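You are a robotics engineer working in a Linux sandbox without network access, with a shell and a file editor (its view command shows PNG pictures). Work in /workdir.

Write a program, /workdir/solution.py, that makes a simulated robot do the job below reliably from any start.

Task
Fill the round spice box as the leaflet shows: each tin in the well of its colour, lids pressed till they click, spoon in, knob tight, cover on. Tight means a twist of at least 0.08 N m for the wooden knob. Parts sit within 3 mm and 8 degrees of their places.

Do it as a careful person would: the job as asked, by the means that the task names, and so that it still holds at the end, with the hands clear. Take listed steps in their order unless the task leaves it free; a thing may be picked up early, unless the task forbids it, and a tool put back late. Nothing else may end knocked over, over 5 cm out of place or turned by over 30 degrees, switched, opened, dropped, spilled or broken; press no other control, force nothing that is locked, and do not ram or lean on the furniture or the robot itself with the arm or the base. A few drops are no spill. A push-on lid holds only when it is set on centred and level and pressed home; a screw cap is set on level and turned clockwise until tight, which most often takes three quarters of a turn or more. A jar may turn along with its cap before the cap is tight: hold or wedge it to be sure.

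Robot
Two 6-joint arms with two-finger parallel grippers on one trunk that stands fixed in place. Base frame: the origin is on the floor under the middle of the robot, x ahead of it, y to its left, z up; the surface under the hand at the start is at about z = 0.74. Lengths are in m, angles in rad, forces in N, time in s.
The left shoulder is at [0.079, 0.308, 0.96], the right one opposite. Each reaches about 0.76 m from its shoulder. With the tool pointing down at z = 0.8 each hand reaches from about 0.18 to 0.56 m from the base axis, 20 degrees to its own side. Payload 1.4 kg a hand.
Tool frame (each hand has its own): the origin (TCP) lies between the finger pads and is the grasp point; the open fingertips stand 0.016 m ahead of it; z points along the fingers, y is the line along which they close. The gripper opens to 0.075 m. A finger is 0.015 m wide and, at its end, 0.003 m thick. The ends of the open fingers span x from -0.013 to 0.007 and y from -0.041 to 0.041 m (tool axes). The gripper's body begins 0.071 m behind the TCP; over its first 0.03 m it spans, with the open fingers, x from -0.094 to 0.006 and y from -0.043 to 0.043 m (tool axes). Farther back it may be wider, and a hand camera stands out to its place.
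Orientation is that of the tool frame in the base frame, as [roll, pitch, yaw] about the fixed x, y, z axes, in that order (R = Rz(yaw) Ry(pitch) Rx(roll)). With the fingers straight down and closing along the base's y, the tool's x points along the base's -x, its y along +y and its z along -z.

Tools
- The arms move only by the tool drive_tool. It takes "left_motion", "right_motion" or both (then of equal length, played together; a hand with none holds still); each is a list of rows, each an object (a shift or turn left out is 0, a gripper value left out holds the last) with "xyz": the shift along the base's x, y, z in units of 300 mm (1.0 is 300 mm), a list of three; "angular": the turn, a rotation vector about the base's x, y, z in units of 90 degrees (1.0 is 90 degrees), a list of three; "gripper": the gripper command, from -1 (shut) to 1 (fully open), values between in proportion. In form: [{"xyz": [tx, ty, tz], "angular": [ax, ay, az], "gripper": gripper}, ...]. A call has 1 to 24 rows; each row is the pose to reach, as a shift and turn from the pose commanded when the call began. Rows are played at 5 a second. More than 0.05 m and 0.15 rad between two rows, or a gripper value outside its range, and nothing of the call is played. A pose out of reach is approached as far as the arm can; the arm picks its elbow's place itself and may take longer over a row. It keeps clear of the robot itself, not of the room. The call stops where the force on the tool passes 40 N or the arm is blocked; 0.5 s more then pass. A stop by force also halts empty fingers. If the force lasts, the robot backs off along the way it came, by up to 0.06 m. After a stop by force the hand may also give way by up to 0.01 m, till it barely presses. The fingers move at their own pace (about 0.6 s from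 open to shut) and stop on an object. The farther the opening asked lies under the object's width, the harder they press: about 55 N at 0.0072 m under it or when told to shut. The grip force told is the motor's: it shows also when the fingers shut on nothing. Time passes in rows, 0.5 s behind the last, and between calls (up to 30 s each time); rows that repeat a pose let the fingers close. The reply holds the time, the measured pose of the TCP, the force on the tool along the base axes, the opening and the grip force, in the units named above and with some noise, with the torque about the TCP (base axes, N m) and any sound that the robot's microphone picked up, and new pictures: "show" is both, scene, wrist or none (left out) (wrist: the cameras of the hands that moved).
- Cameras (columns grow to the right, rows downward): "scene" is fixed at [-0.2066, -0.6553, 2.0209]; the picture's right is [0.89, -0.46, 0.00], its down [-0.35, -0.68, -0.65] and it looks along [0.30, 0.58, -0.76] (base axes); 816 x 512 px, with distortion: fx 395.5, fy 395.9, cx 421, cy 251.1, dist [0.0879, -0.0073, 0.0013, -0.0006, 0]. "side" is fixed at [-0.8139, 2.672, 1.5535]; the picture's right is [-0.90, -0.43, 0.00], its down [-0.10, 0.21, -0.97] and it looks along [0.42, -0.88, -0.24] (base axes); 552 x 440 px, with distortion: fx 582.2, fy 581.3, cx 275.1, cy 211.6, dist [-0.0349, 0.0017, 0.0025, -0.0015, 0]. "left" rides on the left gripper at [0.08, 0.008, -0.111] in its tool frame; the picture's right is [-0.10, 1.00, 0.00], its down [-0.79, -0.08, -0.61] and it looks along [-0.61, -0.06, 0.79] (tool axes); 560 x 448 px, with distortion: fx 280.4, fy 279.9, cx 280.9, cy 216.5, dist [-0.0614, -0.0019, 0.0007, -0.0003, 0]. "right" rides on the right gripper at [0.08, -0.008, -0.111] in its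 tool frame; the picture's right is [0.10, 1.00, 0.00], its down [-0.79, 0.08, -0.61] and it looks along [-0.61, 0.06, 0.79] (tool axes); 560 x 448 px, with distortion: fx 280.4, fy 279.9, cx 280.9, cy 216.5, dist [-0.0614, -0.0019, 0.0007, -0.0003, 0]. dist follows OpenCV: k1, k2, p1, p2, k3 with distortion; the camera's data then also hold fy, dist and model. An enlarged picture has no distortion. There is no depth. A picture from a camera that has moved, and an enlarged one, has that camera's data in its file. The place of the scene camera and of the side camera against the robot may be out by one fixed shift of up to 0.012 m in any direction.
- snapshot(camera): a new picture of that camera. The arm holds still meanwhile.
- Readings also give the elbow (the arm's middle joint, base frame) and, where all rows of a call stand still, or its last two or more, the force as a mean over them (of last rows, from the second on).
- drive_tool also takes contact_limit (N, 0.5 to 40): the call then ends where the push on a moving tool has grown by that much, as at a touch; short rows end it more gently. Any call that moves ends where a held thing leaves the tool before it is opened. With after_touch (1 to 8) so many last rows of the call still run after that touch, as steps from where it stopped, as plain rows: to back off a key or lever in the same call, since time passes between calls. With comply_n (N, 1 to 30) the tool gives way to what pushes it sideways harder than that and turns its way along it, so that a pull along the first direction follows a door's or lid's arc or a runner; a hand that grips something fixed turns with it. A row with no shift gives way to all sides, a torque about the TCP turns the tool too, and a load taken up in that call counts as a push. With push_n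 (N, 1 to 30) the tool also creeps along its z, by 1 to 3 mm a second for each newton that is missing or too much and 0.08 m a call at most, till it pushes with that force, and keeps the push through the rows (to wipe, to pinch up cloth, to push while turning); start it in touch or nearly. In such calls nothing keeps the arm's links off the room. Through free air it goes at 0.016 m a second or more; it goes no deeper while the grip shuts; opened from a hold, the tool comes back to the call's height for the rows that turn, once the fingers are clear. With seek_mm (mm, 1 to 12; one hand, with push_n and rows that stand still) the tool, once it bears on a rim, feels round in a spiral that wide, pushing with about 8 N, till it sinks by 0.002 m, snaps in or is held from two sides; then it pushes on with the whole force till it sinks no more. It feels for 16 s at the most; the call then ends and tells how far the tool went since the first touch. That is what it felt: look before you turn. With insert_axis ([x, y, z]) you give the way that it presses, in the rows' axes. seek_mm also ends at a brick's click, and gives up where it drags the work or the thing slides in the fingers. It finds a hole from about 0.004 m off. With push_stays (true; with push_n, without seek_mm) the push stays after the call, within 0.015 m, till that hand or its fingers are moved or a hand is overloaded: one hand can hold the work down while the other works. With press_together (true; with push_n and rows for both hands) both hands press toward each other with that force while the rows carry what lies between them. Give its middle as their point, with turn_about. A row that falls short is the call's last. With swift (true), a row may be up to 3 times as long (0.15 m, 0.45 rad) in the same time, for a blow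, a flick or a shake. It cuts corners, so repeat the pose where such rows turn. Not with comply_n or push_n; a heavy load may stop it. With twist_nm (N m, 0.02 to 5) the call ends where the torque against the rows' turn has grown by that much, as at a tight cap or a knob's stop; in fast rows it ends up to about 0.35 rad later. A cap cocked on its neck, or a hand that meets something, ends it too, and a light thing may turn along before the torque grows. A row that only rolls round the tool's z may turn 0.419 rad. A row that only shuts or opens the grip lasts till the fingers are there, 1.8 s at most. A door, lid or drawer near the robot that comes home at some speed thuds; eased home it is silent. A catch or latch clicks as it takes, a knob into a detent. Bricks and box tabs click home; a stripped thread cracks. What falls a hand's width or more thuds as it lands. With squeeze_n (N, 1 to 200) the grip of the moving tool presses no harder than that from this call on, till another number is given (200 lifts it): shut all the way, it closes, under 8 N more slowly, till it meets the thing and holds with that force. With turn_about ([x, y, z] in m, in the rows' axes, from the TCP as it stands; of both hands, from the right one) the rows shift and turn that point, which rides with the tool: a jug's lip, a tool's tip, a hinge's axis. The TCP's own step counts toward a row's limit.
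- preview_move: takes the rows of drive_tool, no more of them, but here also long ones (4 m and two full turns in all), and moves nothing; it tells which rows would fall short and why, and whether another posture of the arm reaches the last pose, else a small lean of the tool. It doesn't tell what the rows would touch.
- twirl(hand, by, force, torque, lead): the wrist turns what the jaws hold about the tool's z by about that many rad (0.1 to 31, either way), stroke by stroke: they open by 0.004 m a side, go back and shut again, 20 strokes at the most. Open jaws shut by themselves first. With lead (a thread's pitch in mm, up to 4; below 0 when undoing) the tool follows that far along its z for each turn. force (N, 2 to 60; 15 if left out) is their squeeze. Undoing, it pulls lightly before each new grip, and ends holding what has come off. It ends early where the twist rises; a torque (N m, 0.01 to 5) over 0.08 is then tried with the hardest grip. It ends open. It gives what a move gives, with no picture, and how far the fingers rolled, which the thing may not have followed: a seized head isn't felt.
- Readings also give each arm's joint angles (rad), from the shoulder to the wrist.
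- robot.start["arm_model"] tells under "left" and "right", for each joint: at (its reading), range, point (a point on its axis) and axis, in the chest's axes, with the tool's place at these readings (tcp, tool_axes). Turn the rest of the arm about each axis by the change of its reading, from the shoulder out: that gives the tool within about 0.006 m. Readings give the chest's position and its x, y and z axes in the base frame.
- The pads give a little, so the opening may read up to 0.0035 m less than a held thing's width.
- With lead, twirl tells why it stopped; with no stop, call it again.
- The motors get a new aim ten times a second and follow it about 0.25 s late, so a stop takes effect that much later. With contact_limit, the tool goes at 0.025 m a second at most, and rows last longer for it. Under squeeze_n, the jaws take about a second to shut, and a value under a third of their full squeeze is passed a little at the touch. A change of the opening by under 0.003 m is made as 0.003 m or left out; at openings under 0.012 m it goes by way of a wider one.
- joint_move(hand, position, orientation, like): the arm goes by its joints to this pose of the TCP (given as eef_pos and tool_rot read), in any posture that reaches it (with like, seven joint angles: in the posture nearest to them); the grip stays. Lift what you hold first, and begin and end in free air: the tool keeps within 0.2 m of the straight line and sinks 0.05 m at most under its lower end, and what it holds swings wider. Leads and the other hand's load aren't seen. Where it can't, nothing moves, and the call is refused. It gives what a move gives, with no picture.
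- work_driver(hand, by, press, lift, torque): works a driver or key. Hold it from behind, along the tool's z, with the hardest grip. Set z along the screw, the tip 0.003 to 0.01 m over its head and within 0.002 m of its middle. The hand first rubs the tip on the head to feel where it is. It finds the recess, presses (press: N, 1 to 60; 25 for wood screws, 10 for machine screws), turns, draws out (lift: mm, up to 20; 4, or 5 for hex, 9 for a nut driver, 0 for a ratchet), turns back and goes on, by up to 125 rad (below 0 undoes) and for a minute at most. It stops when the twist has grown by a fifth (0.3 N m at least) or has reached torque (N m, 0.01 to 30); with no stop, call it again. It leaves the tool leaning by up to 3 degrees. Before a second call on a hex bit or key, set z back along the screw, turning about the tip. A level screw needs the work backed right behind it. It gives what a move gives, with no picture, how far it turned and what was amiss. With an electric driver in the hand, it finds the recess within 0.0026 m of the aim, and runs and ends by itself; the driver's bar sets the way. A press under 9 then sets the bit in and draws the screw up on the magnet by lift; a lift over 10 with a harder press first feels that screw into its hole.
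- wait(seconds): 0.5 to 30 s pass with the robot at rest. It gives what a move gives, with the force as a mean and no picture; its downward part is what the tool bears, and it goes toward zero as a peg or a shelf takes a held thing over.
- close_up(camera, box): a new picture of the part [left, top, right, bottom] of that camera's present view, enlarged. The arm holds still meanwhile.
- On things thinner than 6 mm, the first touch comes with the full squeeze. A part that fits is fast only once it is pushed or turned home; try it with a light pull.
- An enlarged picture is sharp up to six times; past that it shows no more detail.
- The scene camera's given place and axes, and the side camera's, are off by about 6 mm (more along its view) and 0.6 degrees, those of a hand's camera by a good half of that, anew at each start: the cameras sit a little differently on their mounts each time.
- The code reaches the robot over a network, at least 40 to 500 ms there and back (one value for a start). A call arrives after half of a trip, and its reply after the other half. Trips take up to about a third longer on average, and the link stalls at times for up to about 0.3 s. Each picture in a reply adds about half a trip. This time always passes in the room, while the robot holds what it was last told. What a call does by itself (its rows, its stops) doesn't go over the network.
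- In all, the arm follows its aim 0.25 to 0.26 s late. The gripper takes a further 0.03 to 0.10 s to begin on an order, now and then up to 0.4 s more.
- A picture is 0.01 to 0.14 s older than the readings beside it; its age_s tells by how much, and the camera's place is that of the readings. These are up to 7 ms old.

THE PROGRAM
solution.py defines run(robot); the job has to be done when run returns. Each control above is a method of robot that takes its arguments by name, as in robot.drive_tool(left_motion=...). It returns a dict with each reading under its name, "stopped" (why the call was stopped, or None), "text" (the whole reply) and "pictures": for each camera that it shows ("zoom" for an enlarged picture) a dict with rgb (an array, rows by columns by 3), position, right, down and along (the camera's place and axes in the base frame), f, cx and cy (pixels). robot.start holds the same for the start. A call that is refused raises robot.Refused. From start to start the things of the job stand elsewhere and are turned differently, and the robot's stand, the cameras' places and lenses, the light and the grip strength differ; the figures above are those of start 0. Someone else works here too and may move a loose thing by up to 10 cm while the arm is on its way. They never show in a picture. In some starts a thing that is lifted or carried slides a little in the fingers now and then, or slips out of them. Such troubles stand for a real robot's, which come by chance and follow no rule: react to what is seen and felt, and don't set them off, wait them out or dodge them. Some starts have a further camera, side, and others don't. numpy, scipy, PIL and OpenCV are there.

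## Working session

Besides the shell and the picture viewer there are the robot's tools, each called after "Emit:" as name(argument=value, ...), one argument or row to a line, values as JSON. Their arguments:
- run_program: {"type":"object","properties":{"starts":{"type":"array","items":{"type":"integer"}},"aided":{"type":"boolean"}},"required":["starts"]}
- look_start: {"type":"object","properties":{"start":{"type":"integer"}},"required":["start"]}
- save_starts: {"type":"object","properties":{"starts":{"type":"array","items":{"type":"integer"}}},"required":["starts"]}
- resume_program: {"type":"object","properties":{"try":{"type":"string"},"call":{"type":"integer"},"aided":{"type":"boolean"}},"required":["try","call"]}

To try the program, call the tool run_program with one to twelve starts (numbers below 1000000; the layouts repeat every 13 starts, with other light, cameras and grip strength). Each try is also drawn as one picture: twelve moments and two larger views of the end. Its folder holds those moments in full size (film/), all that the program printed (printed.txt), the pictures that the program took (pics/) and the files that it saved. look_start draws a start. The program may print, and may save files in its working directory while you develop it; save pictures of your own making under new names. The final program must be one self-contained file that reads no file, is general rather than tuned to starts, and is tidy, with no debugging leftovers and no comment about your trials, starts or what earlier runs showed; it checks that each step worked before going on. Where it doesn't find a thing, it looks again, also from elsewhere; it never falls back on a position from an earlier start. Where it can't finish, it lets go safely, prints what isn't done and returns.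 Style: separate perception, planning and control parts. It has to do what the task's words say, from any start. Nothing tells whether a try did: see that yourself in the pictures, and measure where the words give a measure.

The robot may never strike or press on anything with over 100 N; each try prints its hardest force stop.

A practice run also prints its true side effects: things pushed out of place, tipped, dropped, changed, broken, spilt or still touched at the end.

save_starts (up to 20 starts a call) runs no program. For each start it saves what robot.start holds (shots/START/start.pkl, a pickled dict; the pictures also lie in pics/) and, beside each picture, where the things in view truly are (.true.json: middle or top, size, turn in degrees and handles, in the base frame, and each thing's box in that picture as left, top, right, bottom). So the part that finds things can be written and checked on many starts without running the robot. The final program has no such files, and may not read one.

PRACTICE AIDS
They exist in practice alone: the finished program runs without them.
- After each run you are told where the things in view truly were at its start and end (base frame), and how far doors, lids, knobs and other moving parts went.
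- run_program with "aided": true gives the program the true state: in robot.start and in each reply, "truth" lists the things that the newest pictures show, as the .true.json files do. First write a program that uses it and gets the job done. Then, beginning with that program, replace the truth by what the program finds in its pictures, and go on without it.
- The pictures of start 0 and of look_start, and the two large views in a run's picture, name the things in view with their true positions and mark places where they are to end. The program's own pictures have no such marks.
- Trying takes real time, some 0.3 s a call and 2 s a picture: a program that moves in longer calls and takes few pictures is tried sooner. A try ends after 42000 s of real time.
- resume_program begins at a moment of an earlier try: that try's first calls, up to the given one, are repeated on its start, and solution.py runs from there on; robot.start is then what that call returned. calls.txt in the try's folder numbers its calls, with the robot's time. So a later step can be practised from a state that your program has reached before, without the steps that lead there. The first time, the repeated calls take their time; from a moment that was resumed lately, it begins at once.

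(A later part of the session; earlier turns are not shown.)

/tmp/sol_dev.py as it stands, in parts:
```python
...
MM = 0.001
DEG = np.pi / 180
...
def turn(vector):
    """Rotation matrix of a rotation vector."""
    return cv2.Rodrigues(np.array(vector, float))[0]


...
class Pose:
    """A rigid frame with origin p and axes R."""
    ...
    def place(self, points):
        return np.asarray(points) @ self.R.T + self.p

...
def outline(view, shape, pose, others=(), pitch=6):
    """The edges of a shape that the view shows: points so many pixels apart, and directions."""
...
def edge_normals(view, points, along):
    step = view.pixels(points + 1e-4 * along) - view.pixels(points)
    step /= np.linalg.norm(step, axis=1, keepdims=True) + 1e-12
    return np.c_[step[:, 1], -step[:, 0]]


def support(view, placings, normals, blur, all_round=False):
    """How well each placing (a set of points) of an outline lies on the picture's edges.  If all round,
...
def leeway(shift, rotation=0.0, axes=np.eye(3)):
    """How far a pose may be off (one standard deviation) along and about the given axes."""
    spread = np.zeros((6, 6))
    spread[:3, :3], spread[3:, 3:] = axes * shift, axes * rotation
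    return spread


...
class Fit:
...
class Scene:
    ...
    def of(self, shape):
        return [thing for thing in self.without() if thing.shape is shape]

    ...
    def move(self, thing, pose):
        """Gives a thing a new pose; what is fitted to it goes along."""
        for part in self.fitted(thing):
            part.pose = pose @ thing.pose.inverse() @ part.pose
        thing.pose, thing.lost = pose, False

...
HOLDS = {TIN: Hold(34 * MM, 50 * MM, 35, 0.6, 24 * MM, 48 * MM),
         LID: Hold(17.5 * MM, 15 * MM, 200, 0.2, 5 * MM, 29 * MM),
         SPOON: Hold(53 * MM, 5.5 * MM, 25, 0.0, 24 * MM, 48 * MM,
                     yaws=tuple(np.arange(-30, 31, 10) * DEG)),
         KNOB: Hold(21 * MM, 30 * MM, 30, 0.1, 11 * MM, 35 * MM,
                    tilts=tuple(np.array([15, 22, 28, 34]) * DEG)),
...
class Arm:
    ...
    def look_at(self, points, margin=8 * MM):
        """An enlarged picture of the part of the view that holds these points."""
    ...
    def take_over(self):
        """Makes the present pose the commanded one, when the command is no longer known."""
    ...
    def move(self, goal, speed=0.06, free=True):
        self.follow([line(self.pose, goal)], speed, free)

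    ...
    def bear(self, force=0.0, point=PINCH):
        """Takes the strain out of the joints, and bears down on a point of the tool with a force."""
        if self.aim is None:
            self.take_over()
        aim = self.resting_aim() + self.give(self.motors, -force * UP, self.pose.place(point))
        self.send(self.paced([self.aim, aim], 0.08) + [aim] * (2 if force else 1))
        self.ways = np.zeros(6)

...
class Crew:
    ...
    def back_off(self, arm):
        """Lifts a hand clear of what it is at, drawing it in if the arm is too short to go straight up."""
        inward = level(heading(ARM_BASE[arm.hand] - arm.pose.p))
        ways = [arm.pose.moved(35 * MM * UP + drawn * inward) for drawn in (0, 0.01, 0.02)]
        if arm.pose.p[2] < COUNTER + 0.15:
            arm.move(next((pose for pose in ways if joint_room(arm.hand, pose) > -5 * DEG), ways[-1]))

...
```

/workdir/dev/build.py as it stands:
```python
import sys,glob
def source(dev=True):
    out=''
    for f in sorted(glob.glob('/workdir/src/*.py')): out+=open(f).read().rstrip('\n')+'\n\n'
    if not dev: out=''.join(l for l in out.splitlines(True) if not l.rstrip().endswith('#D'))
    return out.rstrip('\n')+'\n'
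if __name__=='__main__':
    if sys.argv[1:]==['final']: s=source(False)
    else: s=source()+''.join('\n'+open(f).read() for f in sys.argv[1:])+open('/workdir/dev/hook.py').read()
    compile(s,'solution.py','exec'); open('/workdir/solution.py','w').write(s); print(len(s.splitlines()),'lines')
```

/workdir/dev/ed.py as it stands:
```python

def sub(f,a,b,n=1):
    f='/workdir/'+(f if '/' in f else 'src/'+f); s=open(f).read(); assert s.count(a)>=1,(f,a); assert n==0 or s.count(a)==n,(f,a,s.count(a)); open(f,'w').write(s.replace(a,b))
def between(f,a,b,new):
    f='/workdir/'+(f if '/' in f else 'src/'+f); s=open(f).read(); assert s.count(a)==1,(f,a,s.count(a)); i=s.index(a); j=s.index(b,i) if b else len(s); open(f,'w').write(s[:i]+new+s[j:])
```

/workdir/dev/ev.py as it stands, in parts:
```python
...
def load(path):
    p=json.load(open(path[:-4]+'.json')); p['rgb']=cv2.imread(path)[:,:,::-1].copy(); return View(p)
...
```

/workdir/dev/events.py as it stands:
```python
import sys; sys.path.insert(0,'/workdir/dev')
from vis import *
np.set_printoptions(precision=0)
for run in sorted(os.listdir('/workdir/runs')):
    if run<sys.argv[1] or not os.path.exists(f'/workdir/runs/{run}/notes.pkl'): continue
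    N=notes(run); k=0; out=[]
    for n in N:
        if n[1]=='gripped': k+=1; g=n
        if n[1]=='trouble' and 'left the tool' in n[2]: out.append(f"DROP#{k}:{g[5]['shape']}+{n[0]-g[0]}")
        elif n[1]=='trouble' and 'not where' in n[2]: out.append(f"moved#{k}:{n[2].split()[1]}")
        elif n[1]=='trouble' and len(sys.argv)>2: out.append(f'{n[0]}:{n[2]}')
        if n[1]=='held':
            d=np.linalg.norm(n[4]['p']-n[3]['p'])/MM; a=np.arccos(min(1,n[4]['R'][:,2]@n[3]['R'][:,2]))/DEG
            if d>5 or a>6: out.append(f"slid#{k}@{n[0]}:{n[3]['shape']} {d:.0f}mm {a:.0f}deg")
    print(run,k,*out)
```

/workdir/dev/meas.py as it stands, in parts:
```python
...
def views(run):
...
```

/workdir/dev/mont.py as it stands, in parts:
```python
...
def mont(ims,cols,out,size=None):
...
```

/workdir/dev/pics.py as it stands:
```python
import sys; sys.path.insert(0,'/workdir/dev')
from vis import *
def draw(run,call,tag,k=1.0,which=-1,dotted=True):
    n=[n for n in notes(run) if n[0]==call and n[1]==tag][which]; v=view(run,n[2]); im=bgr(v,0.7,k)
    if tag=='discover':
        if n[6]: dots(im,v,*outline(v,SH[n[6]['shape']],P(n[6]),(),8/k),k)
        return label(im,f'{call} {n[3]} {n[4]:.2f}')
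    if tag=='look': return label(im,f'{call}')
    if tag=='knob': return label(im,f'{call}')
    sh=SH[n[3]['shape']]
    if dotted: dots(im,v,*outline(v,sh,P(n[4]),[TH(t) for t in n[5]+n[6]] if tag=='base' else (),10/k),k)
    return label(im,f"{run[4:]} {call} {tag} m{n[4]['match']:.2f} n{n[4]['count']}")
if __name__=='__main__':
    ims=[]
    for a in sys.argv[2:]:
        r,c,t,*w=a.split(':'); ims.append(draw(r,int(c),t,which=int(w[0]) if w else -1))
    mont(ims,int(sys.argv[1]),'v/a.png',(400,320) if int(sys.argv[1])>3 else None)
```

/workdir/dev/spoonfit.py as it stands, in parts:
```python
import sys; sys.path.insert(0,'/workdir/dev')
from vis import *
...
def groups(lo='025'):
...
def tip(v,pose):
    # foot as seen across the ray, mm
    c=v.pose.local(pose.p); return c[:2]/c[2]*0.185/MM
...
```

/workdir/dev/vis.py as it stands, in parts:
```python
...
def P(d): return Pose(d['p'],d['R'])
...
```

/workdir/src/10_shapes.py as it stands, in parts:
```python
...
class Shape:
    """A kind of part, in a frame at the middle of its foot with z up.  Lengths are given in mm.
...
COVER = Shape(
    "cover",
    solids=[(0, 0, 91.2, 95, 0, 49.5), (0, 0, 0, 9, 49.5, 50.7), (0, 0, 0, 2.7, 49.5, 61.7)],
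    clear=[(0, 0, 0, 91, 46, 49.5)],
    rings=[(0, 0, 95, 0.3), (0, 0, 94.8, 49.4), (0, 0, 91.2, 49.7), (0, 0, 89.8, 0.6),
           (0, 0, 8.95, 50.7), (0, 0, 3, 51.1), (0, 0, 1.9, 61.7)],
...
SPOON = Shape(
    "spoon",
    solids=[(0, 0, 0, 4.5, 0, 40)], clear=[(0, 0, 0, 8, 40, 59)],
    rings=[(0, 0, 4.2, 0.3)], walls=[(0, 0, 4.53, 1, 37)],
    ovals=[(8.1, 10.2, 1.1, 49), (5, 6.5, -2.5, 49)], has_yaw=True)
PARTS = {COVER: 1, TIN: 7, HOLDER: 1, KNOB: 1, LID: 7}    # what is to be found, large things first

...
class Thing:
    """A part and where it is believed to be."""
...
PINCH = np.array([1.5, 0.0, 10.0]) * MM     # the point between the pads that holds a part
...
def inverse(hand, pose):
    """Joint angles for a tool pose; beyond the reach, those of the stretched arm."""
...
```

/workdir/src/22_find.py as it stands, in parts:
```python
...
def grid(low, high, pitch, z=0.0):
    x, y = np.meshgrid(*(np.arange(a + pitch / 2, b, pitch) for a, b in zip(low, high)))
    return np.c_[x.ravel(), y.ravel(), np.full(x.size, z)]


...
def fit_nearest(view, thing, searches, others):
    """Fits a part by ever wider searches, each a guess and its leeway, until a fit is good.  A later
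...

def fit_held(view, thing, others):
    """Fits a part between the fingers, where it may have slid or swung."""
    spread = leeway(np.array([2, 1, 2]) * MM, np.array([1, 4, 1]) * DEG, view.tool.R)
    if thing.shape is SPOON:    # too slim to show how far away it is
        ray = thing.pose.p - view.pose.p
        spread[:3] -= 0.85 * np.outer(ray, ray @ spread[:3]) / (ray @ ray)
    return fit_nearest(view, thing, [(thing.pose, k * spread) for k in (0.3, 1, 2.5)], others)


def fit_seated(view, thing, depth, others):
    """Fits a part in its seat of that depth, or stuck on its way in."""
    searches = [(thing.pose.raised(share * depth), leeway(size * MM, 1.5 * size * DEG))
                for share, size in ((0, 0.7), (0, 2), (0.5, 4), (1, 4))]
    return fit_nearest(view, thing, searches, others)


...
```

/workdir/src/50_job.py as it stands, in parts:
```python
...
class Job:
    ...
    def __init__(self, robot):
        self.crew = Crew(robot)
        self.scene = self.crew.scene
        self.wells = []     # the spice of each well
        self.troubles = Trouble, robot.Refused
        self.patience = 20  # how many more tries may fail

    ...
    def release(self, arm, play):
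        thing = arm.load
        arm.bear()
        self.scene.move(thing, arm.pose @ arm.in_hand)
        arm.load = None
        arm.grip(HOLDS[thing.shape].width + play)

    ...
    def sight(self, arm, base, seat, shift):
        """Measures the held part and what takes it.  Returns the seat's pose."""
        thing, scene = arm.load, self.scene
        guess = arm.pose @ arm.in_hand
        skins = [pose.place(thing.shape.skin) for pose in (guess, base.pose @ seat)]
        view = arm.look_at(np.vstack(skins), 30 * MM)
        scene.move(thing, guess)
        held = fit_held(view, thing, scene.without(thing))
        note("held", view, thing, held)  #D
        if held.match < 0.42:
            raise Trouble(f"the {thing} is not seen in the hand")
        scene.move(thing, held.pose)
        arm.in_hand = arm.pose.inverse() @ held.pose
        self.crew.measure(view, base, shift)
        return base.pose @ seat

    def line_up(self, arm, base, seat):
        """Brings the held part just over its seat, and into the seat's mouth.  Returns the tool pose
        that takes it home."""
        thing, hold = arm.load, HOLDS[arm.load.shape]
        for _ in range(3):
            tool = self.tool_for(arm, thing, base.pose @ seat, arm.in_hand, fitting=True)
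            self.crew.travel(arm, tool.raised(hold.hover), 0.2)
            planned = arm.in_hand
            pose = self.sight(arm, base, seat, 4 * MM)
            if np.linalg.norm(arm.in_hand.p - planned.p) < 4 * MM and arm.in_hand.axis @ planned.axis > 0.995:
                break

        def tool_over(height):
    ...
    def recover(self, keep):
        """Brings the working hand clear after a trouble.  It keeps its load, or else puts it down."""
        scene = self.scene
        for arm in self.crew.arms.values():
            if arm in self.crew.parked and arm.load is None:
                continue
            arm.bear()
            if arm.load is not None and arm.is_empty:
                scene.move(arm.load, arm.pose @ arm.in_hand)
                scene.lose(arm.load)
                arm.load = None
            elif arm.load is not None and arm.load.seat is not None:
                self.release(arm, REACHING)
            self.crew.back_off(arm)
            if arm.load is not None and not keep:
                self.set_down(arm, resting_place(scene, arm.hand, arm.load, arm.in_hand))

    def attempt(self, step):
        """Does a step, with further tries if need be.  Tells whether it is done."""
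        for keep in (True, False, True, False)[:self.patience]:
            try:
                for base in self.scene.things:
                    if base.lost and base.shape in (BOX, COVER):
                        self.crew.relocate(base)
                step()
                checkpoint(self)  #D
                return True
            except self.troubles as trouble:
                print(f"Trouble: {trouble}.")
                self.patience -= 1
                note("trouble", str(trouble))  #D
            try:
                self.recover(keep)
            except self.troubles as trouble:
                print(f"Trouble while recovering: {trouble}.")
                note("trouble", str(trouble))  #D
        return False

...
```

```bash
cd /workdir && cat > /tmp/e2.py <<'EOF'
import sys; sys.path.insert(0,'/workdir/dev')
from ed import *
sub('10_shapes.py','''PARTS = {COVER''','''SPOON_END = Shape("spoon's end", solids=[(0, 0, 0, 4.5, 0, 40)], rings=[(0, 0, 4.2, 0.3)],
                  walls=[(0, 0, 4.53, 1, 18)])
PARTS = {COVER''')
between('22_find.py','def fit_held(','def fit_seated(','''def fit_held(views, thing, others):
    """Fits a part between the fingers, where it may have slid or swung, in the last of the views."""
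    if thing.shape is SPOON:
        return fit_held_spoon(views, views[-1].tool.inverse() @ thing.pose)
    spread = leeway(np.array([2, 1, 2]) * MM, np.array([1, 4, 1]) * DEG, views[-1].tool.R)
    return fit_nearest(views[-1], thing, [(thing.pose, k * spread) for k in (0.3, 1, 2.5)], others)


def fit_held_spoon(views, in_hand):
    """The spoon is slim and faint, so only its swing about the pinch is fitted, to all views at once."""
    swings, scores = grid((-4, -10), (4, 10), 0.2) * DEG, []
    for view in views:
        points, along = outline(view, SPOON_END, view.tool @ in_hand, pitch=3)
        if len(points) < 12:
            return Fit(views[-1].tool @ in_hand)
        placings = points + np.cross(swings[:, None] @ view.tool.R.T, points - view.tool.place(PINCH))
        scores.append(support(view, placings, edge_normals(view, points, along), 1, all_round=True))
    best = np.argmax(np.sum(scores, 0) - np.sum((swings / (20 * DEG)) ** 2, 1))
    return Fit(views[-1].tool @ Pose(PINCH, turn(swings[best])) @ Pose(-PINCH) @ in_hand,
               np.mean(scores, 0)[best])


''')
f='50_job.py'
sub(f,'''        view = arm.look_at(np.vstack(skins), 30 * MM)
        scene.move(thing, guess)
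        held = fit_held(view, thing''','''        view = arm.look_at(np.vstack(skins), 30 * MM)
        self.sights.append(view)
        scene.move(thing, guess)
        held = fit_held(self.sights, thing''')
sub(f,'''        thing, hold = arm.load, HOLDS[arm.load.shape]
        for _ in range(3):''','''        thing, hold, self.sights = arm.load, HOLDS[arm.load.shape], []
        for _ in range(3):''')
sub(f,'''        self.troubles = Trouble''','''        self.sights = []    # views of the part that is being lined up
        self.troubles = Trouble''')
sub(f,'''                self.recover(keep)
''','''                self.recover(keep or any(map(self.crew.holder, self.scene.of(SPOON))))   # it can't stand
''')
EOF
python /tmp/e2.py && cat > /tmp/c.py <<'EOF'
import sys; sys.path.insert(0,'/workdir/dev')
from spoonfit import *
for run,G in groups():
    ih=ih0=Pose(*G[0][2]['tool']).inverse()@P(G[0][3]); V=[]; b=[]
    for n in G:
        v=view(run,n[2]); V.append(v); f=fit_held(V,Thing(SPOON,v.tool@ih),[]); ih=v.tool.inverse()@f.pose
        b.append((*(tip(v,f.pose)-tip(v,v.tool@ih0)),f.match))
    b=np.array(b); print(run[9:],'%.1f..%.1f m %.2f;'%(b[:,1].min(),b[:,1].max(),b[:,2].min()),end=' ')
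EOF
python /tmp/c.py; echo; python dev/events.py 032 | cut -c1-300
```

```text
16 -1.6..-1.4 m 0.78; 18 0.8..1.0 m 0.84; 19 0.9..1.1 m 0.68; 20 1.7..1.9 m 0.69; 24 -1.2..-1.1 m 0.95; 13 0.8..0.9 m 0.88; 14 -0.9..-0.7 m 0.77; 25 -0.1..0.0 m 0.92; 36 1.5..1.6 m 1.11; 114 -0.3..-0.2 m 0.89; 105 0.3..0.4 m 0.83; 106 1.2..1.4 m 0.69; 107 0.5..0.8 m 0.73; 109 2.8..3.0 m 0.71; 110 0.5..0.7 m 0.77; 113 -0.8..-0.5 m 0.62; 115 0.9..1.0 m 0.82; 130 1.4..1.4 m 0.94; 132 1.0..1.1 m 0.58; 134 0.4..0.5 m 1.03; 137 1.7..1.8 m 0.84; 138 2.0..2.2 m 0.92; 139 0.9..1.1 m 0.66; 142 -0.0..0.2 m 0.75; 143 1.9..2.1 m 0.90; 144 0.6..0.7 m 0.75; 145 0.2..0.2 m 0.65; 146 -2.2..-1.9 m 0.85; 147 0.8..0.9 m 0.72; 148 2.5..2.9 m 0.50; 149 -1.1..-0.7 m 0.44; 152 -0.5..-0.3 m 0.62; 
032_start143 28
032_start144 28 moved#4:chili
032_start145 37 DROP#6:tin+1 DROP#8:tin+2 DROP#9:tin+2
032_start146 29
032_start147 27
032_start148 15 slid#15@377:spoon 4mm 8deg slid#15@381:spoon 7mm 24deg slid#15@387:spoon 5mm 2deg slid#15@389:spoon 11mm 4deg moved#15:spoon
032_start149 27
032_start152 29
```

```bash
cd /workdir && cat > /tmp/e3.py <<'EOF'
import sys; sys.path.insert(0,'/workdir/dev')
from ed import *
sub('22_find.py','''               np.mean(scores, 0)[best])''','''               min(1.0, np.mean(scores, 0)[best] / 0.6))''')
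f='50_job.py'
sub(f,'''            arm.bear()
            if arm.load is not None and arm.is_empty:''','''            with suppress(*self.troubles):
                arm.bear()
            if arm.load is not None and arm.is_empty:''')
sub(f,'''            self.crew.back_off(arm)
            if arm.load is not None and not keep:''','''            self.crew.back_off(arm)
            arm.take_over()
            if arm.load is not None and not keep:''')
EOF
python /tmp/e3.py && python dev/build.py
```

```text
2289 lines
```

Emit:
run_program(
  starts=[150,151,153,154,155,158,161,174],
)

```text
start 150: the program ran to its end; ended at 1115 s after 550 calls; force stops 0; side effects: none; picture: runs/033_start150/film.png
truly, at the start (base frame, m): round spice box middle [0.519, 0.055, 0.755], turned -81.0 degrees; turmeric tin middle [0.508, 0.417, 0.765], turned -90.0 degrees; chili tin middle [0.486, 0.51, 0.761], turned 102.0 degrees; salt tin middle [0.435, 0.429, 0.765], turned -132.0 degrees; mint tin middle [0.337, 0.118, 0.761], turned -152.0 degrees; cumin tin middle [0.594, 0.319, 0.765], turned -161.0 degrees; mustard tin middle [0.508, 0.335, 0.765], turned -90.0 degrees; coriander tin middle [0.731, 0.327, 0.761], turned 152.0 degrees; spice spoon middle [0.479, -0.368, 0.777], turned -89.0 degrees; glazed box cover middle [0.517, -0.232, 0.779], turned -89.0 degrees; clear lid middle [0.371, 0.529, 0.751], turned -24.0 degrees; clear lid middle [0.43, 0.253, 0.755], turned -90.0 degrees; clear lid middle [0.352, 0.417, 0.755], turned -90.0 degrees; clear lid middle [0.506, 0.232, 0.755], turned -81.0 degrees; clear lid middle [0.358, 0.289, 0.755], turned -176.0 degrees; clear lid middle [0.288, -0.023, 0.751], turned -37.0 degrees
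truly, at the end (base frame, m): round spice box middle [0.519, 0.055, 0.755], turned -81.0 degrees; turmeric tin middle [0.519, 0.055, 0.767], turned -131.0 degrees; chili tin middle [0.528, -0.003, 0.767], turned -9.0 degrees; salt tin middle [0.573, 0.035, 0.767], turned 166.0 degrees; mint tin middle [0.564, 0.092, 0.767], turned -123.0 degrees; cumin tin middle [0.51, 0.112, 0.767], turned 147.0 degrees; mustard tin middle [0.464, 0.075, 0.767], turned -89.0 degrees; coriander tin middle [0.474, 0.018, 0.767], turned 2.0 degrees; spice spoon middle [0.445, 0.042, 0.775], turned -81.0 degrees; glazed box cover middle [0.519, 0.056, 0.793], turned -158.0 degrees; clear lid middle [0.564, 0.092, 0.794], turned -99.0 degrees; clear lid middle [0.519, 0.055, 0.794], turned -103.0 degrees; clear lid middle [0.51, 0.112, 0.794], turned 164.0 degrees; clear lid middle [0.573, 0.035, 0.794], turned -8.0 degrees; clear lid middle [0.474, 0.018, 0.794], turned 63.0 degrees; wooden knob middle [0.519, 0.056, 0.828], turned 143.0 degrees
Trouble: the turmeric is not where it was.
The spice box is filled and covered.
calls 550 real s 1329 cpu 132

start 151: the program ran to its end; ended at 1241 s after 692 calls; force stops 0; side effects: none; picture: runs/033_start151/film.png
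truly, at the start (base frame, m): round spice box middle [0.499, 0.009, 0.755], turned -88.0 degrees; turmeric tin middle [0.508, 0.417, 0.765], turned -90.0 degrees; chili tin middle [0.43, 0.417, 0.765], turned -90.0 degrees; salt tin middle [0.625, 0.526, 0.761], turned -13.0 degrees; mint tin middle [0.342, -0.044, 0.761], turned 168.0 degrees; cumin tin middle [0.585, 0.393, 0.765], turned -15.0 degrees; mustard tin middle [0.508, 0.335, 0.765], turned -90.0 degrees; coriander tin middle [0.548, 0.532, 0.761], turned -172.0 degrees; spice spoon middle [0.49, -0.374, 0.777], turned -91.0 degrees; glazed box cover middle [0.532, -0.239, 0.779], turned -91.0 degrees; clear lid middle [0.78, 0.316, 0.751], turned 0.0 degrees; clear lid middle [0.698, 0.299, 0.751], turned 46.0 degrees; clear lid middle [0.359, 0.488, 0.753], turned 155.0 degrees; clear lid middle [0.319, 0.078, 0.751], turned -36.0 degrees; clear lid middle [0.415, 0.26, 0.755], turned -62.0 degrees; clear lid middle [0.489, -0.505, 0.751], turned -118.0 degrees
truly, at the end (base frame, m): round spice box middle [0.499, 0.009, 0.755], turned -88.0 degrees; turmeric tin middle [0.499, 0.009, 0.767], turned -139.0 degrees; chili tin middle [0.501, -0.048, 0.767], turned 150.0 degrees; salt tin middle [0.551, -0.018, 0.767], turned -82.0 degrees; mint tin middle [0.548, 0.04, 0.767], turned -148.0 degrees; cumin tin middle [0.497, 0.067, 0.767], turned -74.0 degrees; mustard tin middle [0.448, 0.036, 0.767], turned -91.0 degrees; coriander tin middle [0.449, -0.021, 0.767], turned 139.0 degrees; spice spoon middle [0.424, 0.006, 0.775], turned -89.0 degrees; glazed box cover middle [0.531, -0.15, 0.8], turned -156.0 degrees; clear lid middle [0.501, -0.048, 0.794], turned -38.0 degrees; clear lid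 middle [0.497, 0.067, 0.794], turned 18.0 degrees; clear lid middle [0.448, 0.036, 0.794], turned 76.0 degrees; clear lid middle [0.499, 0.009, 0.794], turned -26.0 degrees; clear lid middle [0.548, 0.04, 0.794], turned -78.0 degrees; clear lid middle [0.449, -0.021, 0.794], turned -64.0 degrees
Trouble: the left arm stopped: stopped in row 9 (left hand): the held thing left the tool; the commanded pose is now the measured one.
Trouble: the right arm stopped: stopped in row 10 (right hand): the held thing left the tool; the commanded pose is now the measured one.
Trouble: the cover is not to be seen.
Trouble: the cover is not to be seen.
Trouble: the cover is not to be seen.
Trouble: the cover is not to be seen.
Trouble: the cover is not to be seen.
Trouble: the cover is not to be seen.
Trouble: the cover is not to be seen.
Not done: the cover.
calls 692 real s 1441 cpu 154

start 153: the program ran to its end; ended at 1039 s after 545 calls; force stops 0; side effects: none; picture: runs/033_start153/film.png
truly, at the start (base frame, m): round spice box middle [0.419, -0.042, 0.755], turned -84.0 degrees; turmeric tin middle [0.408, 0.317, 0.765], turned -90.0 degrees; chili tin middle [0.583, 0.482, 0.761], turned 131.0 degrees; salt tin middle [0.683, 0.271, 0.761], turned -70.0 degrees; mint tin middle [0.223, -0.125, 0.761], turned 143.0 degrees; cumin tin middle [0.325, 0.305, 0.765], turned 123.0 degrees; mustard tin middle [0.408, 0.235, 0.765], turned -90.0 degrees; coriander tin middle [0.479, 0.162, 0.765], turned -18.0 degrees; spice spoon middle [0.372, -0.497, 0.777], turned -92.0 degrees; glazed box cover middle [0.418, -0.364, 0.779], turned -92.0 degrees; clear lid middle [0.455, 0.459, 0.751], turned -72.0 degrees; clear lid middle [0.316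, 0.47, 0.751], turned 28.0 degrees; clear lid middle [0.336, 0.165, 0.755], turned 120.0 degrees; clear lid middle [0.208, -0.002, 0.751], turned -77.0 degrees; clear lid middle [0.253, 0.188, 0.755], turned -76.0 degrees; clear lid middle [0.191, -0.218, 0.751], turned 74.0 degrees
truly, at the end (base frame, m): round spice box middle [0.419, -0.042, 0.755], turned -84.0 degrees; turmeric tin middle [0.419, -0.041, 0.767], turned -136.0 degrees; chili tin middle [0.425, -0.099, 0.767], turned 4.0 degrees; salt tin middle [0.472, -0.065, 0.767], turned -113.0 degrees; mint tin middle [0.465, -0.007, 0.767], turned -120.0 degrees; cumin tin middle [0.412, 0.016, 0.767], turned 69.0 degrees; mustard tin middle [0.366, -0.018, 0.767], turned -74.0 degrees; coriander tin middle [0.372, -0.076, 0.767], turned -141.0 degrees; spice spoon middle [0.344, -0.051, 0.775], turned -84.0 degrees; glazed box cover middle [0.418, -0.042, 0.793], turned -145.0 degrees; clear lid middle [0.412, 0.016, 0.794], turned -136.0 degrees; clear lid middle [0.366, -0.019, 0.794], turned -47.0 degrees; clear lid middle [0.419, -0.041, 0.794], turned 106.0 degrees; clear lid middle [0.372, -0.076, 0.794], turned -104.0 degrees; clear lid middle [0.465, -0.007, 0.794], turned -111.0 degrees; clear lid middle [0.472, -0.065, 0.794], turned 11.0 degrees
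Trouble: the lid is not where it was.
The spice box is filled and covered.
calls 545 real s 1270 cpu 133

start 154: the program ran to its end; ended at 1249 s after 637 calls; force stops 0; side effects: none; picture: runs/033_start154/film.png
truly, at the start (base frame, m): round spice box middle [0.457, -0.053, 0.755], turned -81.0 degrees; turmeric tin middle [0.458, 0.367, 0.765], turned -90.0 degrees; chili tin middle [0.377, 0.461, 0.761], turned -117.0 degrees; salt tin middle [0.496, 0.446, 0.761], turned 9.0 degrees; mint tin middle [0.701, 0.248, 0.761], turned -121.0 degrees; cumin tin middle [0.536, 0.285, 0.765], turned -90.0 degrees; mustard tin middle [0.458, 0.285, 0.765], turned -90.0 degrees; coriander tin middle [0.378, 0.364, 0.765], turned -161.0 degrees; spice spoon middle [0.414, -0.43, 0.777], turned -94.0 degrees; glazed box cover middle [0.464, -0.298, 0.779], turned -94.0 degrees; clear lid middle [0.383, 0.26, 0.755], turned 3.0 degrees; clear lid middle [0.452, 0.183, 0.755], turned -22.0 degrees; clear lid middle [0.231, 0.386, 0.753], turned -132.0 degrees; clear lid middle [0.342, 0.183, 0.755], turned -99.0 degrees; clear lid middle [0.295, 0.075, 0.751], turned -41.0 degrees; clear lid middle [0.349, -0.436, 0.759], turned 172.0 degrees
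truly, at the end (base frame, m): round spice box middle [0.458, -0.054, 0.755], turned -81.0 degrees; turmeric tin middle [0.457, -0.055, 0.767], turned -141.0 degrees; chili tin middle [0.467, -0.111, 0.767], turned 121.0 degrees; salt tin middle [0.511, -0.076, 0.767], turned -53.0 degrees; mint tin middle [0.502, -0.018, 0.767], turned -121.0 degrees; cumin tin middle [0.448, 0.003, 0.767], turned -141.0 degrees; mustard tin middle [0.403, -0.034, 0.767], turned -80.0 degrees; coriander tin middle [0.412, -0.09, 0.767], turned 120.0 degrees; glazed box cover middle [0.466, -0.298, 0.779], turned 155.0 degrees; clear lid middle [0.448, 0.003, 0.794], turned -27.0 degrees; clear lid middle [0.502, -0.018, 0.794], turned -53.0 degrees; clear lid middle [0.412, -0.09, 0.794], turned -113.0 degrees; clear lid middle [0.511, -0.076, 0.794], turned -133.0 degrees; clear lid middle [0.457, -0.055, 0.794], turned -74.0 degrees; clear lid middle [0.403, -0.034, 0.794], turned -125.0 degrees; clear lid middle [0.467, -0.111, 0.794], turned -34.0 degrees
Trouble: the right arm stopped: stopped in row 5 (right hand): the held thing left the tool; the commanded pose is now the measured one.
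Trouble: the cover is not to be seen.
Trouble: the cover is not to be seen.
Trouble: the cover is not to be seen.
Trouble: the cover is not to be seen.
Trouble: the cover is not to be seen.
Trouble: the cover is not to be seen.
Trouble: the cover is not to be seen.
Not done: the cover.
calls 637 real s 1395 cpu 134

start 155: the program ran to its end; ended at 1112 s after 565 calls; force stops 0; side effects: none; picture: runs/033_start155/film.png
truly, at the start (base frame, m): round spice box middle [0.415, -0.099, 0.755], turned -84.0 degrees; turmeric tin middle [0.408, 0.317, 0.765], turned -90.0 degrees; chili tin middle [0.33, 0.317, 0.765], turned -90.0 degrees; salt tin middle [0.486, 0.24, 0.765], turned -74.0 degrees; mint tin middle [0.62, 0.424, 0.761], turned -161.0 degrees; cumin tin middle [0.425, 0.438, 0.761], turned 14.0 degrees; mustard tin middle [0.408, 0.235, 0.765], turned -90.0 degrees; coriander tin middle [0.368, 0.158, 0.765], turned 61.0 degrees; spice spoon middle [0.388, -0.461, 0.777], turned -90.0 degrees; glazed box cover middle [0.427, -0.326, 0.779], turned -90.0 degrees; clear lid middle [0.324, 0.478, 0.751], turned -134.0 degrees; clear lid middle [0.309, 0.047, 0.751], turned 0.0 degrees; clear lid middle [0.239, 0.223, 0.755], turned 80.0 degrees; clear lid middle [0.221, 0.031, 0.751], turned -61.0 degrees; clear lid middle [0.323, 0.234, 0.755], turned -171.0 degrees; clear lid middle [0.331, -0.504, 0.756], turned 112.0 degrees
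truly, at the end (base frame, m): round spice box middle [0.415, -0.1, 0.755], turned -84.0 degrees; turmeric tin middle [0.415, -0.1, 0.767], turned -144.0 degrees; chili tin middle [0.421, -0.158, 0.767], turned -122.0 degrees; salt tin middle [0.468, -0.123, 0.767], turned -107.0 degrees; mint tin middle [0.462, -0.066, 0.767], turned -169.0 degrees; cumin tin middle [0.409, -0.042, 0.767], turned -60.0 degrees; mustard tin middle [0.363, -0.076, 0.767], turned -73.0 degrees; coriander tin middle [0.368, -0.134, 0.767], turned -11.0 degrees; spice spoon middle [0.341, -0.108, 0.775], turned -85.0 degrees; glazed box cover middle [0.427, -0.326, 0.779], turned -90.0 degrees; clear lid middle [0.368, -0.134, 0.794], turned 133.0 degrees; clear lid middle [0.415, -0.1, 0.794], turned -23.0 degrees; clear lid middle [0.409, -0.042, 0.794], turned 37.0 degrees; clear lid middle [0.462, -0.066, 0.794], turned -15.0 degrees; clear lid middle [0.468, -0.123, 0.794], turned 148.0 degrees; clear lid middle [0.421, -0.158, 0.794], turned 168.0 degrees
Trouble: the spoon does not sit in its place.
Trouble: the fingers did not close on the spoon.
Trouble: the fingers did not close on the spoon.
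Trouble: the fingers did not close on the spoon.
Trouble: the fingers did not close on the spoon.
Trouble: the spoon is not where it was.
Trouble: the spoon is not to be seen.
Trouble: the spoon is not to be seen.
Not done: the spoon, the knob, the cover.
calls 565 real s 1256 cpu 182

start 158: the program ran to its end; ended at 1321 s after 621 calls; force stops 0; side effects: none; picture: runs/033_start158/film.png
truly, at the start (base frame, m): round spice box middle [0.531, -0.094, 0.755], turned -113.0 degrees; turmeric tin middle [0.558, 0.317, 0.765], turned -90.0 degrees; chili tin middle [0.473, 0.249, 0.765], turned 98.0 degrees; salt tin middle [0.601, 0.397, 0.761], turned -24.0 degrees; mint tin middle [0.558, 0.153, 0.765], turned -90.0 degrees; cumin tin middle [0.434, 0.463, 0.761], turned 145.0 degrees; mustard tin middle [0.558, 0.235, 0.765], turned -90.0 degrees; coriander tin middle [0.638, 0.177, 0.765], turned 22.0 degrees; spice spoon middle [0.539, -0.48, 0.777], turned -90.0 degrees; glazed box cover middle [0.579, -0.345, 0.779], turned -90.0 degrees; clear lid middle [0.387, 0.335, 0.755], turned -67.0 degrees; clear lid middle [0.352, -0.124, 0.751], turned -84.0 degrees; clear lid middle [0.351, -0.015, 0.751], turned 26.0 degrees; clear lid middle [0.331, 0.199, 0.753], turned -167.0 degrees; clear lid middle [0.482, 0.158, 0.755], turned 109.0 degrees; clear lid middle [0.364, -0.337, 0.759], turned 130.0 degrees
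truly, at the end (base frame, m): round spice box middle [0.529, -0.093, 0.755], turned -113.0 degrees; turmeric tin middle [0.529, -0.094, 0.767], turned -133.0 degrees; chili tin middle [0.506, -0.147, 0.767], turned 67.0 degrees; salt tin middle [0.564, -0.14, 0.767], turned -15.0 degrees; mint tin middle [0.587, -0.087, 0.767], turned -124.0 degrees; cumin tin middle [0.552, -0.04, 0.767], turned 54.0 degrees; mustard tin middle [0.494, -0.047, 0.767], turned -113.0 degrees; coriander tin middle [0.471, -0.1, 0.767], turned -21.0 degrees; spice spoon middle [0.46, -0.064, 0.775], turned -115.0 degrees; glazed box cover middle [0.529, -0.094, 0.793], turned -81.0 degrees; clear lid middle [0.471, -0.1, 0.794], turned -120.0 degrees; clear lid middle [0.529, -0.094, 0.794], turned -83.0 degrees; clear lid middle [0.587, -0.087, 0.794], turned 1.0 degrees; clear lid middle [0.506, -0.147, 0.794], turned 149.0 degrees; clear lid middle [0.564, -0.14, 0.794], turned 77.0 degrees; clear lid middle [0.552, -0.04, 0.794], turned 165.0 degrees
The spice box is filled and covered.
calls 621 real s 1517 cpu 141

start 161: the program ran to its end; ended at 1119 s after 514 calls; force stops 0; side effects: none; picture: runs/033_start161/film.png
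truly, at the start (base frame, m): round spice box middle [0.465, 0.038, 0.755], turned -113.0 degrees; turmeric tin middle [0.455, 0.4, 0.765], turned -88.0 degrees; chili tin middle [0.377, 0.397, 0.765], turned -88.0 degrees; salt tin middle [0.498, 0.509, 0.761], turned 126.0 degrees; mint tin middle [0.386, 0.225, 0.765], turned -2.0 degrees; cumin tin middle [0.537, 0.321, 0.765], turned -88.0 degrees; mustard tin middle [0.459, 0.318, 0.765], turned -88.0 degrees; coriander tin middle [0.235, 0.182, 0.761], turned -67.0 degrees; spice spoon middle [0.429, -0.36, 0.777], turned -86.0 degrees; glazed box cover middle [0.46, -0.223, 0.779], turned -86.0 degrees; clear lid middle [0.588, 0.474, 0.753], turned 11.0 degrees; clear lid middle [0.412, 0.566, 0.751], turned -142.0 degrees; clear lid middle [0.3, 0.529, 0.751], turned 143.0 degrees; clear lid middle [0.303, 0.311, 0.755], turned -88.0 degrees; clear lid middle [0.473, 0.237, 0.755], turned -34.0 degrees; clear lid middle [0.261, 0.053, 0.751], turned -148.0 degrees
truly, at the end (base frame, m): round spice box middle [0.465, 0.038, 0.755], turned -113.0 degrees; turmeric tin middle [0.465, 0.038, 0.767], turned -133.0 degrees; chili tin middle [0.442, -0.016, 0.767], turned -69.0 degrees; salt tin middle [0.5, -0.008, 0.767], turned 21.0 degrees; mint tin middle [0.522, 0.046, 0.767], turned -22.0 degrees; cumin tin middle [0.487, 0.091, 0.767], turned -171.0 degrees; mustard tin middle [0.43, 0.084, 0.767], turned -108.0 degrees; coriander tin middle [0.407, 0.031, 0.767], turned -87.0 degrees; spice spoon middle [0.395, 0.066, 0.775], turned -113.0 degrees; glazed box cover middle [0.466, 0.038, 0.793], turned -143.0 degrees; clear lid middle [0.487, 0.091, 0.794], turned -32.0 degrees; clear lid middle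 [0.43, 0.084, 0.794], turned 147.0 degrees; clear lid middle [0.442, -0.016, 0.794], turned 52.0 degrees; clear lid middle [0.5, -0.008, 0.794], turned -168.0 degrees; clear lid middle [0.522, 0.046, 0.794], turned -56.0 degrees; clear lid middle [0.465, 0.038, 0.794], turned -111.0 degrees
The spice box is filled and covered.
calls 514 real s 1318 cpu 126

start 174: the program ran to its end; ended at 973 s after 543 calls; force stops 0; side effects: none; picture: runs/033_start174/film.png
truly, at the start (base frame, m): round spice box middle [0.465, 0.038, 0.755], turned -113.0 degrees; turmeric tin middle [0.455, 0.4, 0.765], turned -88.0 degrees; chili tin middle [0.377, 0.397, 0.765], turned -88.0 degrees; salt tin middle [0.498, 0.509, 0.761], turned 126.0 degrees; mint tin middle [0.386, 0.225, 0.765], turned -2.0 degrees; cumin tin middle [0.537, 0.321, 0.765], turned -88.0 degrees; mustard tin middle [0.459, 0.318, 0.765], turned -88.0 degrees; coriander tin middle [0.235, 0.182, 0.761], turned -67.0 degrees; spice spoon middle [0.429, -0.36, 0.777], turned -86.0 degrees; glazed box cover middle [0.46, -0.223, 0.779], turned -86.0 degrees; clear lid middle [0.588, 0.474, 0.753], turned 11.0 degrees; clear lid middle [0.412, 0.566, 0.751], turned -142.0 degrees; clear lid middle [0.3, 0.529, 0.751], turned 143.0 degrees; clear lid middle [0.303, 0.311, 0.755], turned -88.0 degrees; clear lid middle [0.473, 0.237, 0.755], turned -34.0 degrees; clear lid middle [0.261, 0.053, 0.751], turned -148.0 degrees
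truly, at the end (base frame, m): round spice box middle [0.466, 0.038, 0.755], turned -113.0 degrees; turmeric tin middle [0.466, 0.038, 0.767], turned -134.0 degrees; chili tin middle [0.443, -0.014, 0.767], turned -68.0 degrees; salt tin middle [0.501, -0.008, 0.767], turned 25.0 degrees; mint tin middle [0.523, 0.046, 0.767], turned -26.0 degrees; cumin tin middle [0.488, 0.092, 0.767], turned -171.0 degrees; mustard tin middle [0.431, 0.084, 0.767], turned -110.0 degrees; coriander tin middle [0.407, 0.031, 0.767], turned -78.0 degrees; spice spoon middle [0.397, 0.068, 0.775], turned -115.0 degrees; glazed box cover middle [0.465, 0.038, 0.793], turned 175.0 degrees; clear lid middle [0.488, 0.092, 0.794], turned -34.0 degrees; clear lid middle [0.431, 0.084, 0.794], turned 143.0 degrees; clear lid middle [0.443, -0.014, 0.794], turned 53.0 degrees; clear lid middle [0.501, -0.008, 0.794], turned -52.0 degrees; clear lid middle [0.466, 0.038, 0.794], turned -57.0 degrees; clear lid middle [0.523, 0.046, 0.794], turned -110.0 degrees
The spice box is filled and covered.
calls 543 real s 1232 cpu 127
```

```bash
cd /workdir && python dev/events.py 033 | cut -c1-200; for s in 151 154 155; do python dev/log.py 033_start$s 380 999 trouble | cut -c1-60 | head -4; done; python dev/log.py 033_start151 560 610 base,gripped | cut -c1-120 | head -6;  python dev/log.py 033_start154 500 560 base,gripped | cut -c1-120 | tail -5; python dev/log.py 033_start155 350 440 held,seated,dipped,rim,inspect,gripped | grep -v lid | cut -c1-120 | head -16; python dev/spoons.py 033
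```

```text
033_start150 28 moved#0:turmeric
033_start151 30 DROP#6:tin+1 DROP#30:cover+2
033_start153 27 moved#7:lid
033_start154 28 DROP#28:cover+2
033_start155 19 moved#19:spoon
033_start158 35 slid#5@163:tin 6mm 1deg
033_start161 27
033_start174 27
574 trouble the right arm stopped: stopped in row 10 (right 
591 trouble the cover is not to be seen
607 trouble the cover is not to be seen
623 trouble the cover is not to be seen
533 trouble the right arm stopped: stopped in row 5 (right h
548 trouble the cover is not to be seen
562 trouble the cover is not to be seen
576 trouble the cover is not to be seen
386 trouble the fingers did not close on the spoon
402 trouble the fingers did not close on the spoon
414 trouble the fingers did not close on the spoon
426 trouble the fingers did not close on the spoon
572 gripped right w 28.4 pinch at [-0.7  0.6 72.1] q [ 8. 39. 87. 32. -0. -2.]
579 base cover m 0.00 n 0 d [0. 0. 0.] lean [ 0.7 -1.4]
581 base cover m 0.00 n 0 d [0. 0. 0.] lean [ 0.7 -1.4]
583 base cover m 0.00 n 0 d [0. 0. 0.] lean [ 0.7 -1.4]
587 base cover m 0.00 n 0 d [0. 0. 0.] lean [ 0.7 -1.4]
589 base cover m 0.00 n 0 d [0. 0. 0.] lean [ 0.7 -1.4]
548 base cover m 0.00 n 0 d [0. 0. 0.] lean [ 0.1 -0.9]
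552 base cover m 0.00 n 0 d [0. 0. 0.] lean [ 0.1 -0.9]
554 base cover m 0.00 n 0 d [0. 0. 0.] lean [ 0.1 -0.9]
558 base cover m 0.00 n 0 d [0. 0. 0.] lean [ 0.1 -0.9]
560 base cover m 0.00 n 0 d [0. 0. 0.] lean [ 0.1 -0.9]
357 inspect spoon holder m 0.75 n 99 d [-2.2  0.7  2. ] lean [-0.6 -0. ]
357 inspect spoon m 0.77 n 75 d [-0.1 -0.2  0.1] lean [0.  0.5]
359 gripped right w 3.6 pinch at [ 0.7 -1.6 51.7] q [-19.  30. 107.  43.   0. -96.]
362 held spoon m 1.00 n 0 d [-1.4 -1.   0. ] lean [-2.   2.3]
364 held spoon m 1.00 n 0 d [-0.3  0.1  0. ] lean [0.3 0.5]
366 held spoon m 1.00 n 0 d [ 0.1 -0.1 -0. ] lean [1.1 0.7]
367 dipped [-0.6  1.  19.1]
372 seated spoon m 0.75 n 80 d [ 0.7 -1.  10.4] lean [3.2 1.5]
379 inspect spoon m 0.74 n 50 d [ -4.7  30.7 -13.4] lean [2.7 3.5]
385 gripped left w 0.0 pinch at [11.  -4.2 55.6] q [-53.  52.  68.  50.   6.  27.]
395 inspect spoon m 0.63 n 46 d [-1.4 -3.1 -5.8] lean [2.7 3.8]
401 gripped right w 0.0 pinch at [10.8 -1.4 62.2] q [ 54.  50.  84.  63.  22. -53.]
407 inspect spoon m 0.77 n 42 d [ 0.5 -2.5  1.9] lean [2.5 5.5]
413 gripped right w 0.0 pinch at [14.9 -0.3 57.8] q [ 41.  36.  97.  48.  -4. -59.]
419 inspect spoon m 0.67 n 43 d [-0.7 -3.   2.7] lean [4.4 8. ]
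425 gripped right w 0.0 pinch at [15.8 -2.8 55.4] q [ 36.  33. 101.  45. -15. -65.]
3_150 tilt 15 pre [ 1.7 -1.  27.9] dip [ 0.   1.  18.4] in [-0.3 -1.   0.3] [-0.  0.] m 0.68
3_151 tilt  8 pre [ 1.8 -2.4 31.1] dip [-0.   1.2 21.6] in [ 0.4  0.1 -1. ] [ 0.1 -0.1] m 0.79
3_153 tilt  8 pre [ 2.6 -2.7 30.6] dip [ 0.   0.8 19. ] in [-0.   0.5 -0.4] [ 0.1 -0.2] m 0.63
3_154 tilt  2 pre [ 0.7 -1.8 27.3] dip [-1.2  1.  20.7] in [ 0.3  0.  -1.3] [ 0.1 -0.2] m 0.81
3_155 tilt  2 pre [ 1.8 -2.3 28.7] dip [-0.6  1.  19.1] in [ 0.6 -0.2 -0.9] [-0.2  0.2] m 0.75
3_158 tilt  2 pre [ 0.4 -0.8 26.6] dip [-1.3  0.4 19.8] in [ 0.5 -1.  -2. ] [-0.5  0.1] m 0.59
3_161 tilt 13 pre [ 3.4 -1.2 31. ] dip [-1.2  0.5 14.5] in [ 0.2 -0.7 -0.8] [-0.  -0.1] m 0.65
3_174 tilt 15 pre [ 0.6  0.  25.4] dip [-1.8  0.6 18.3] in [-0.9  0.9 -1.1] [ 0.3 -0.1] m 0.84
```

```bash
cd /workdir && cat > /tmp/c.py <<'EOF'
import sys; sys.path.insert(0,'/workdir/dev')
from pics import *
ims=[draw('033_start155',372,'seated'),draw('033_start155',379,'inspect')]
for r,c in (('033_start151',579),('033_start151',581),('033_start151',587),('033_start154',552)): ims.append(draw(r,c,'base',dotted=False))
mont(ims,3,'v/a.png')
EOF
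python /tmp/c.py
```

```text
(no output)
```

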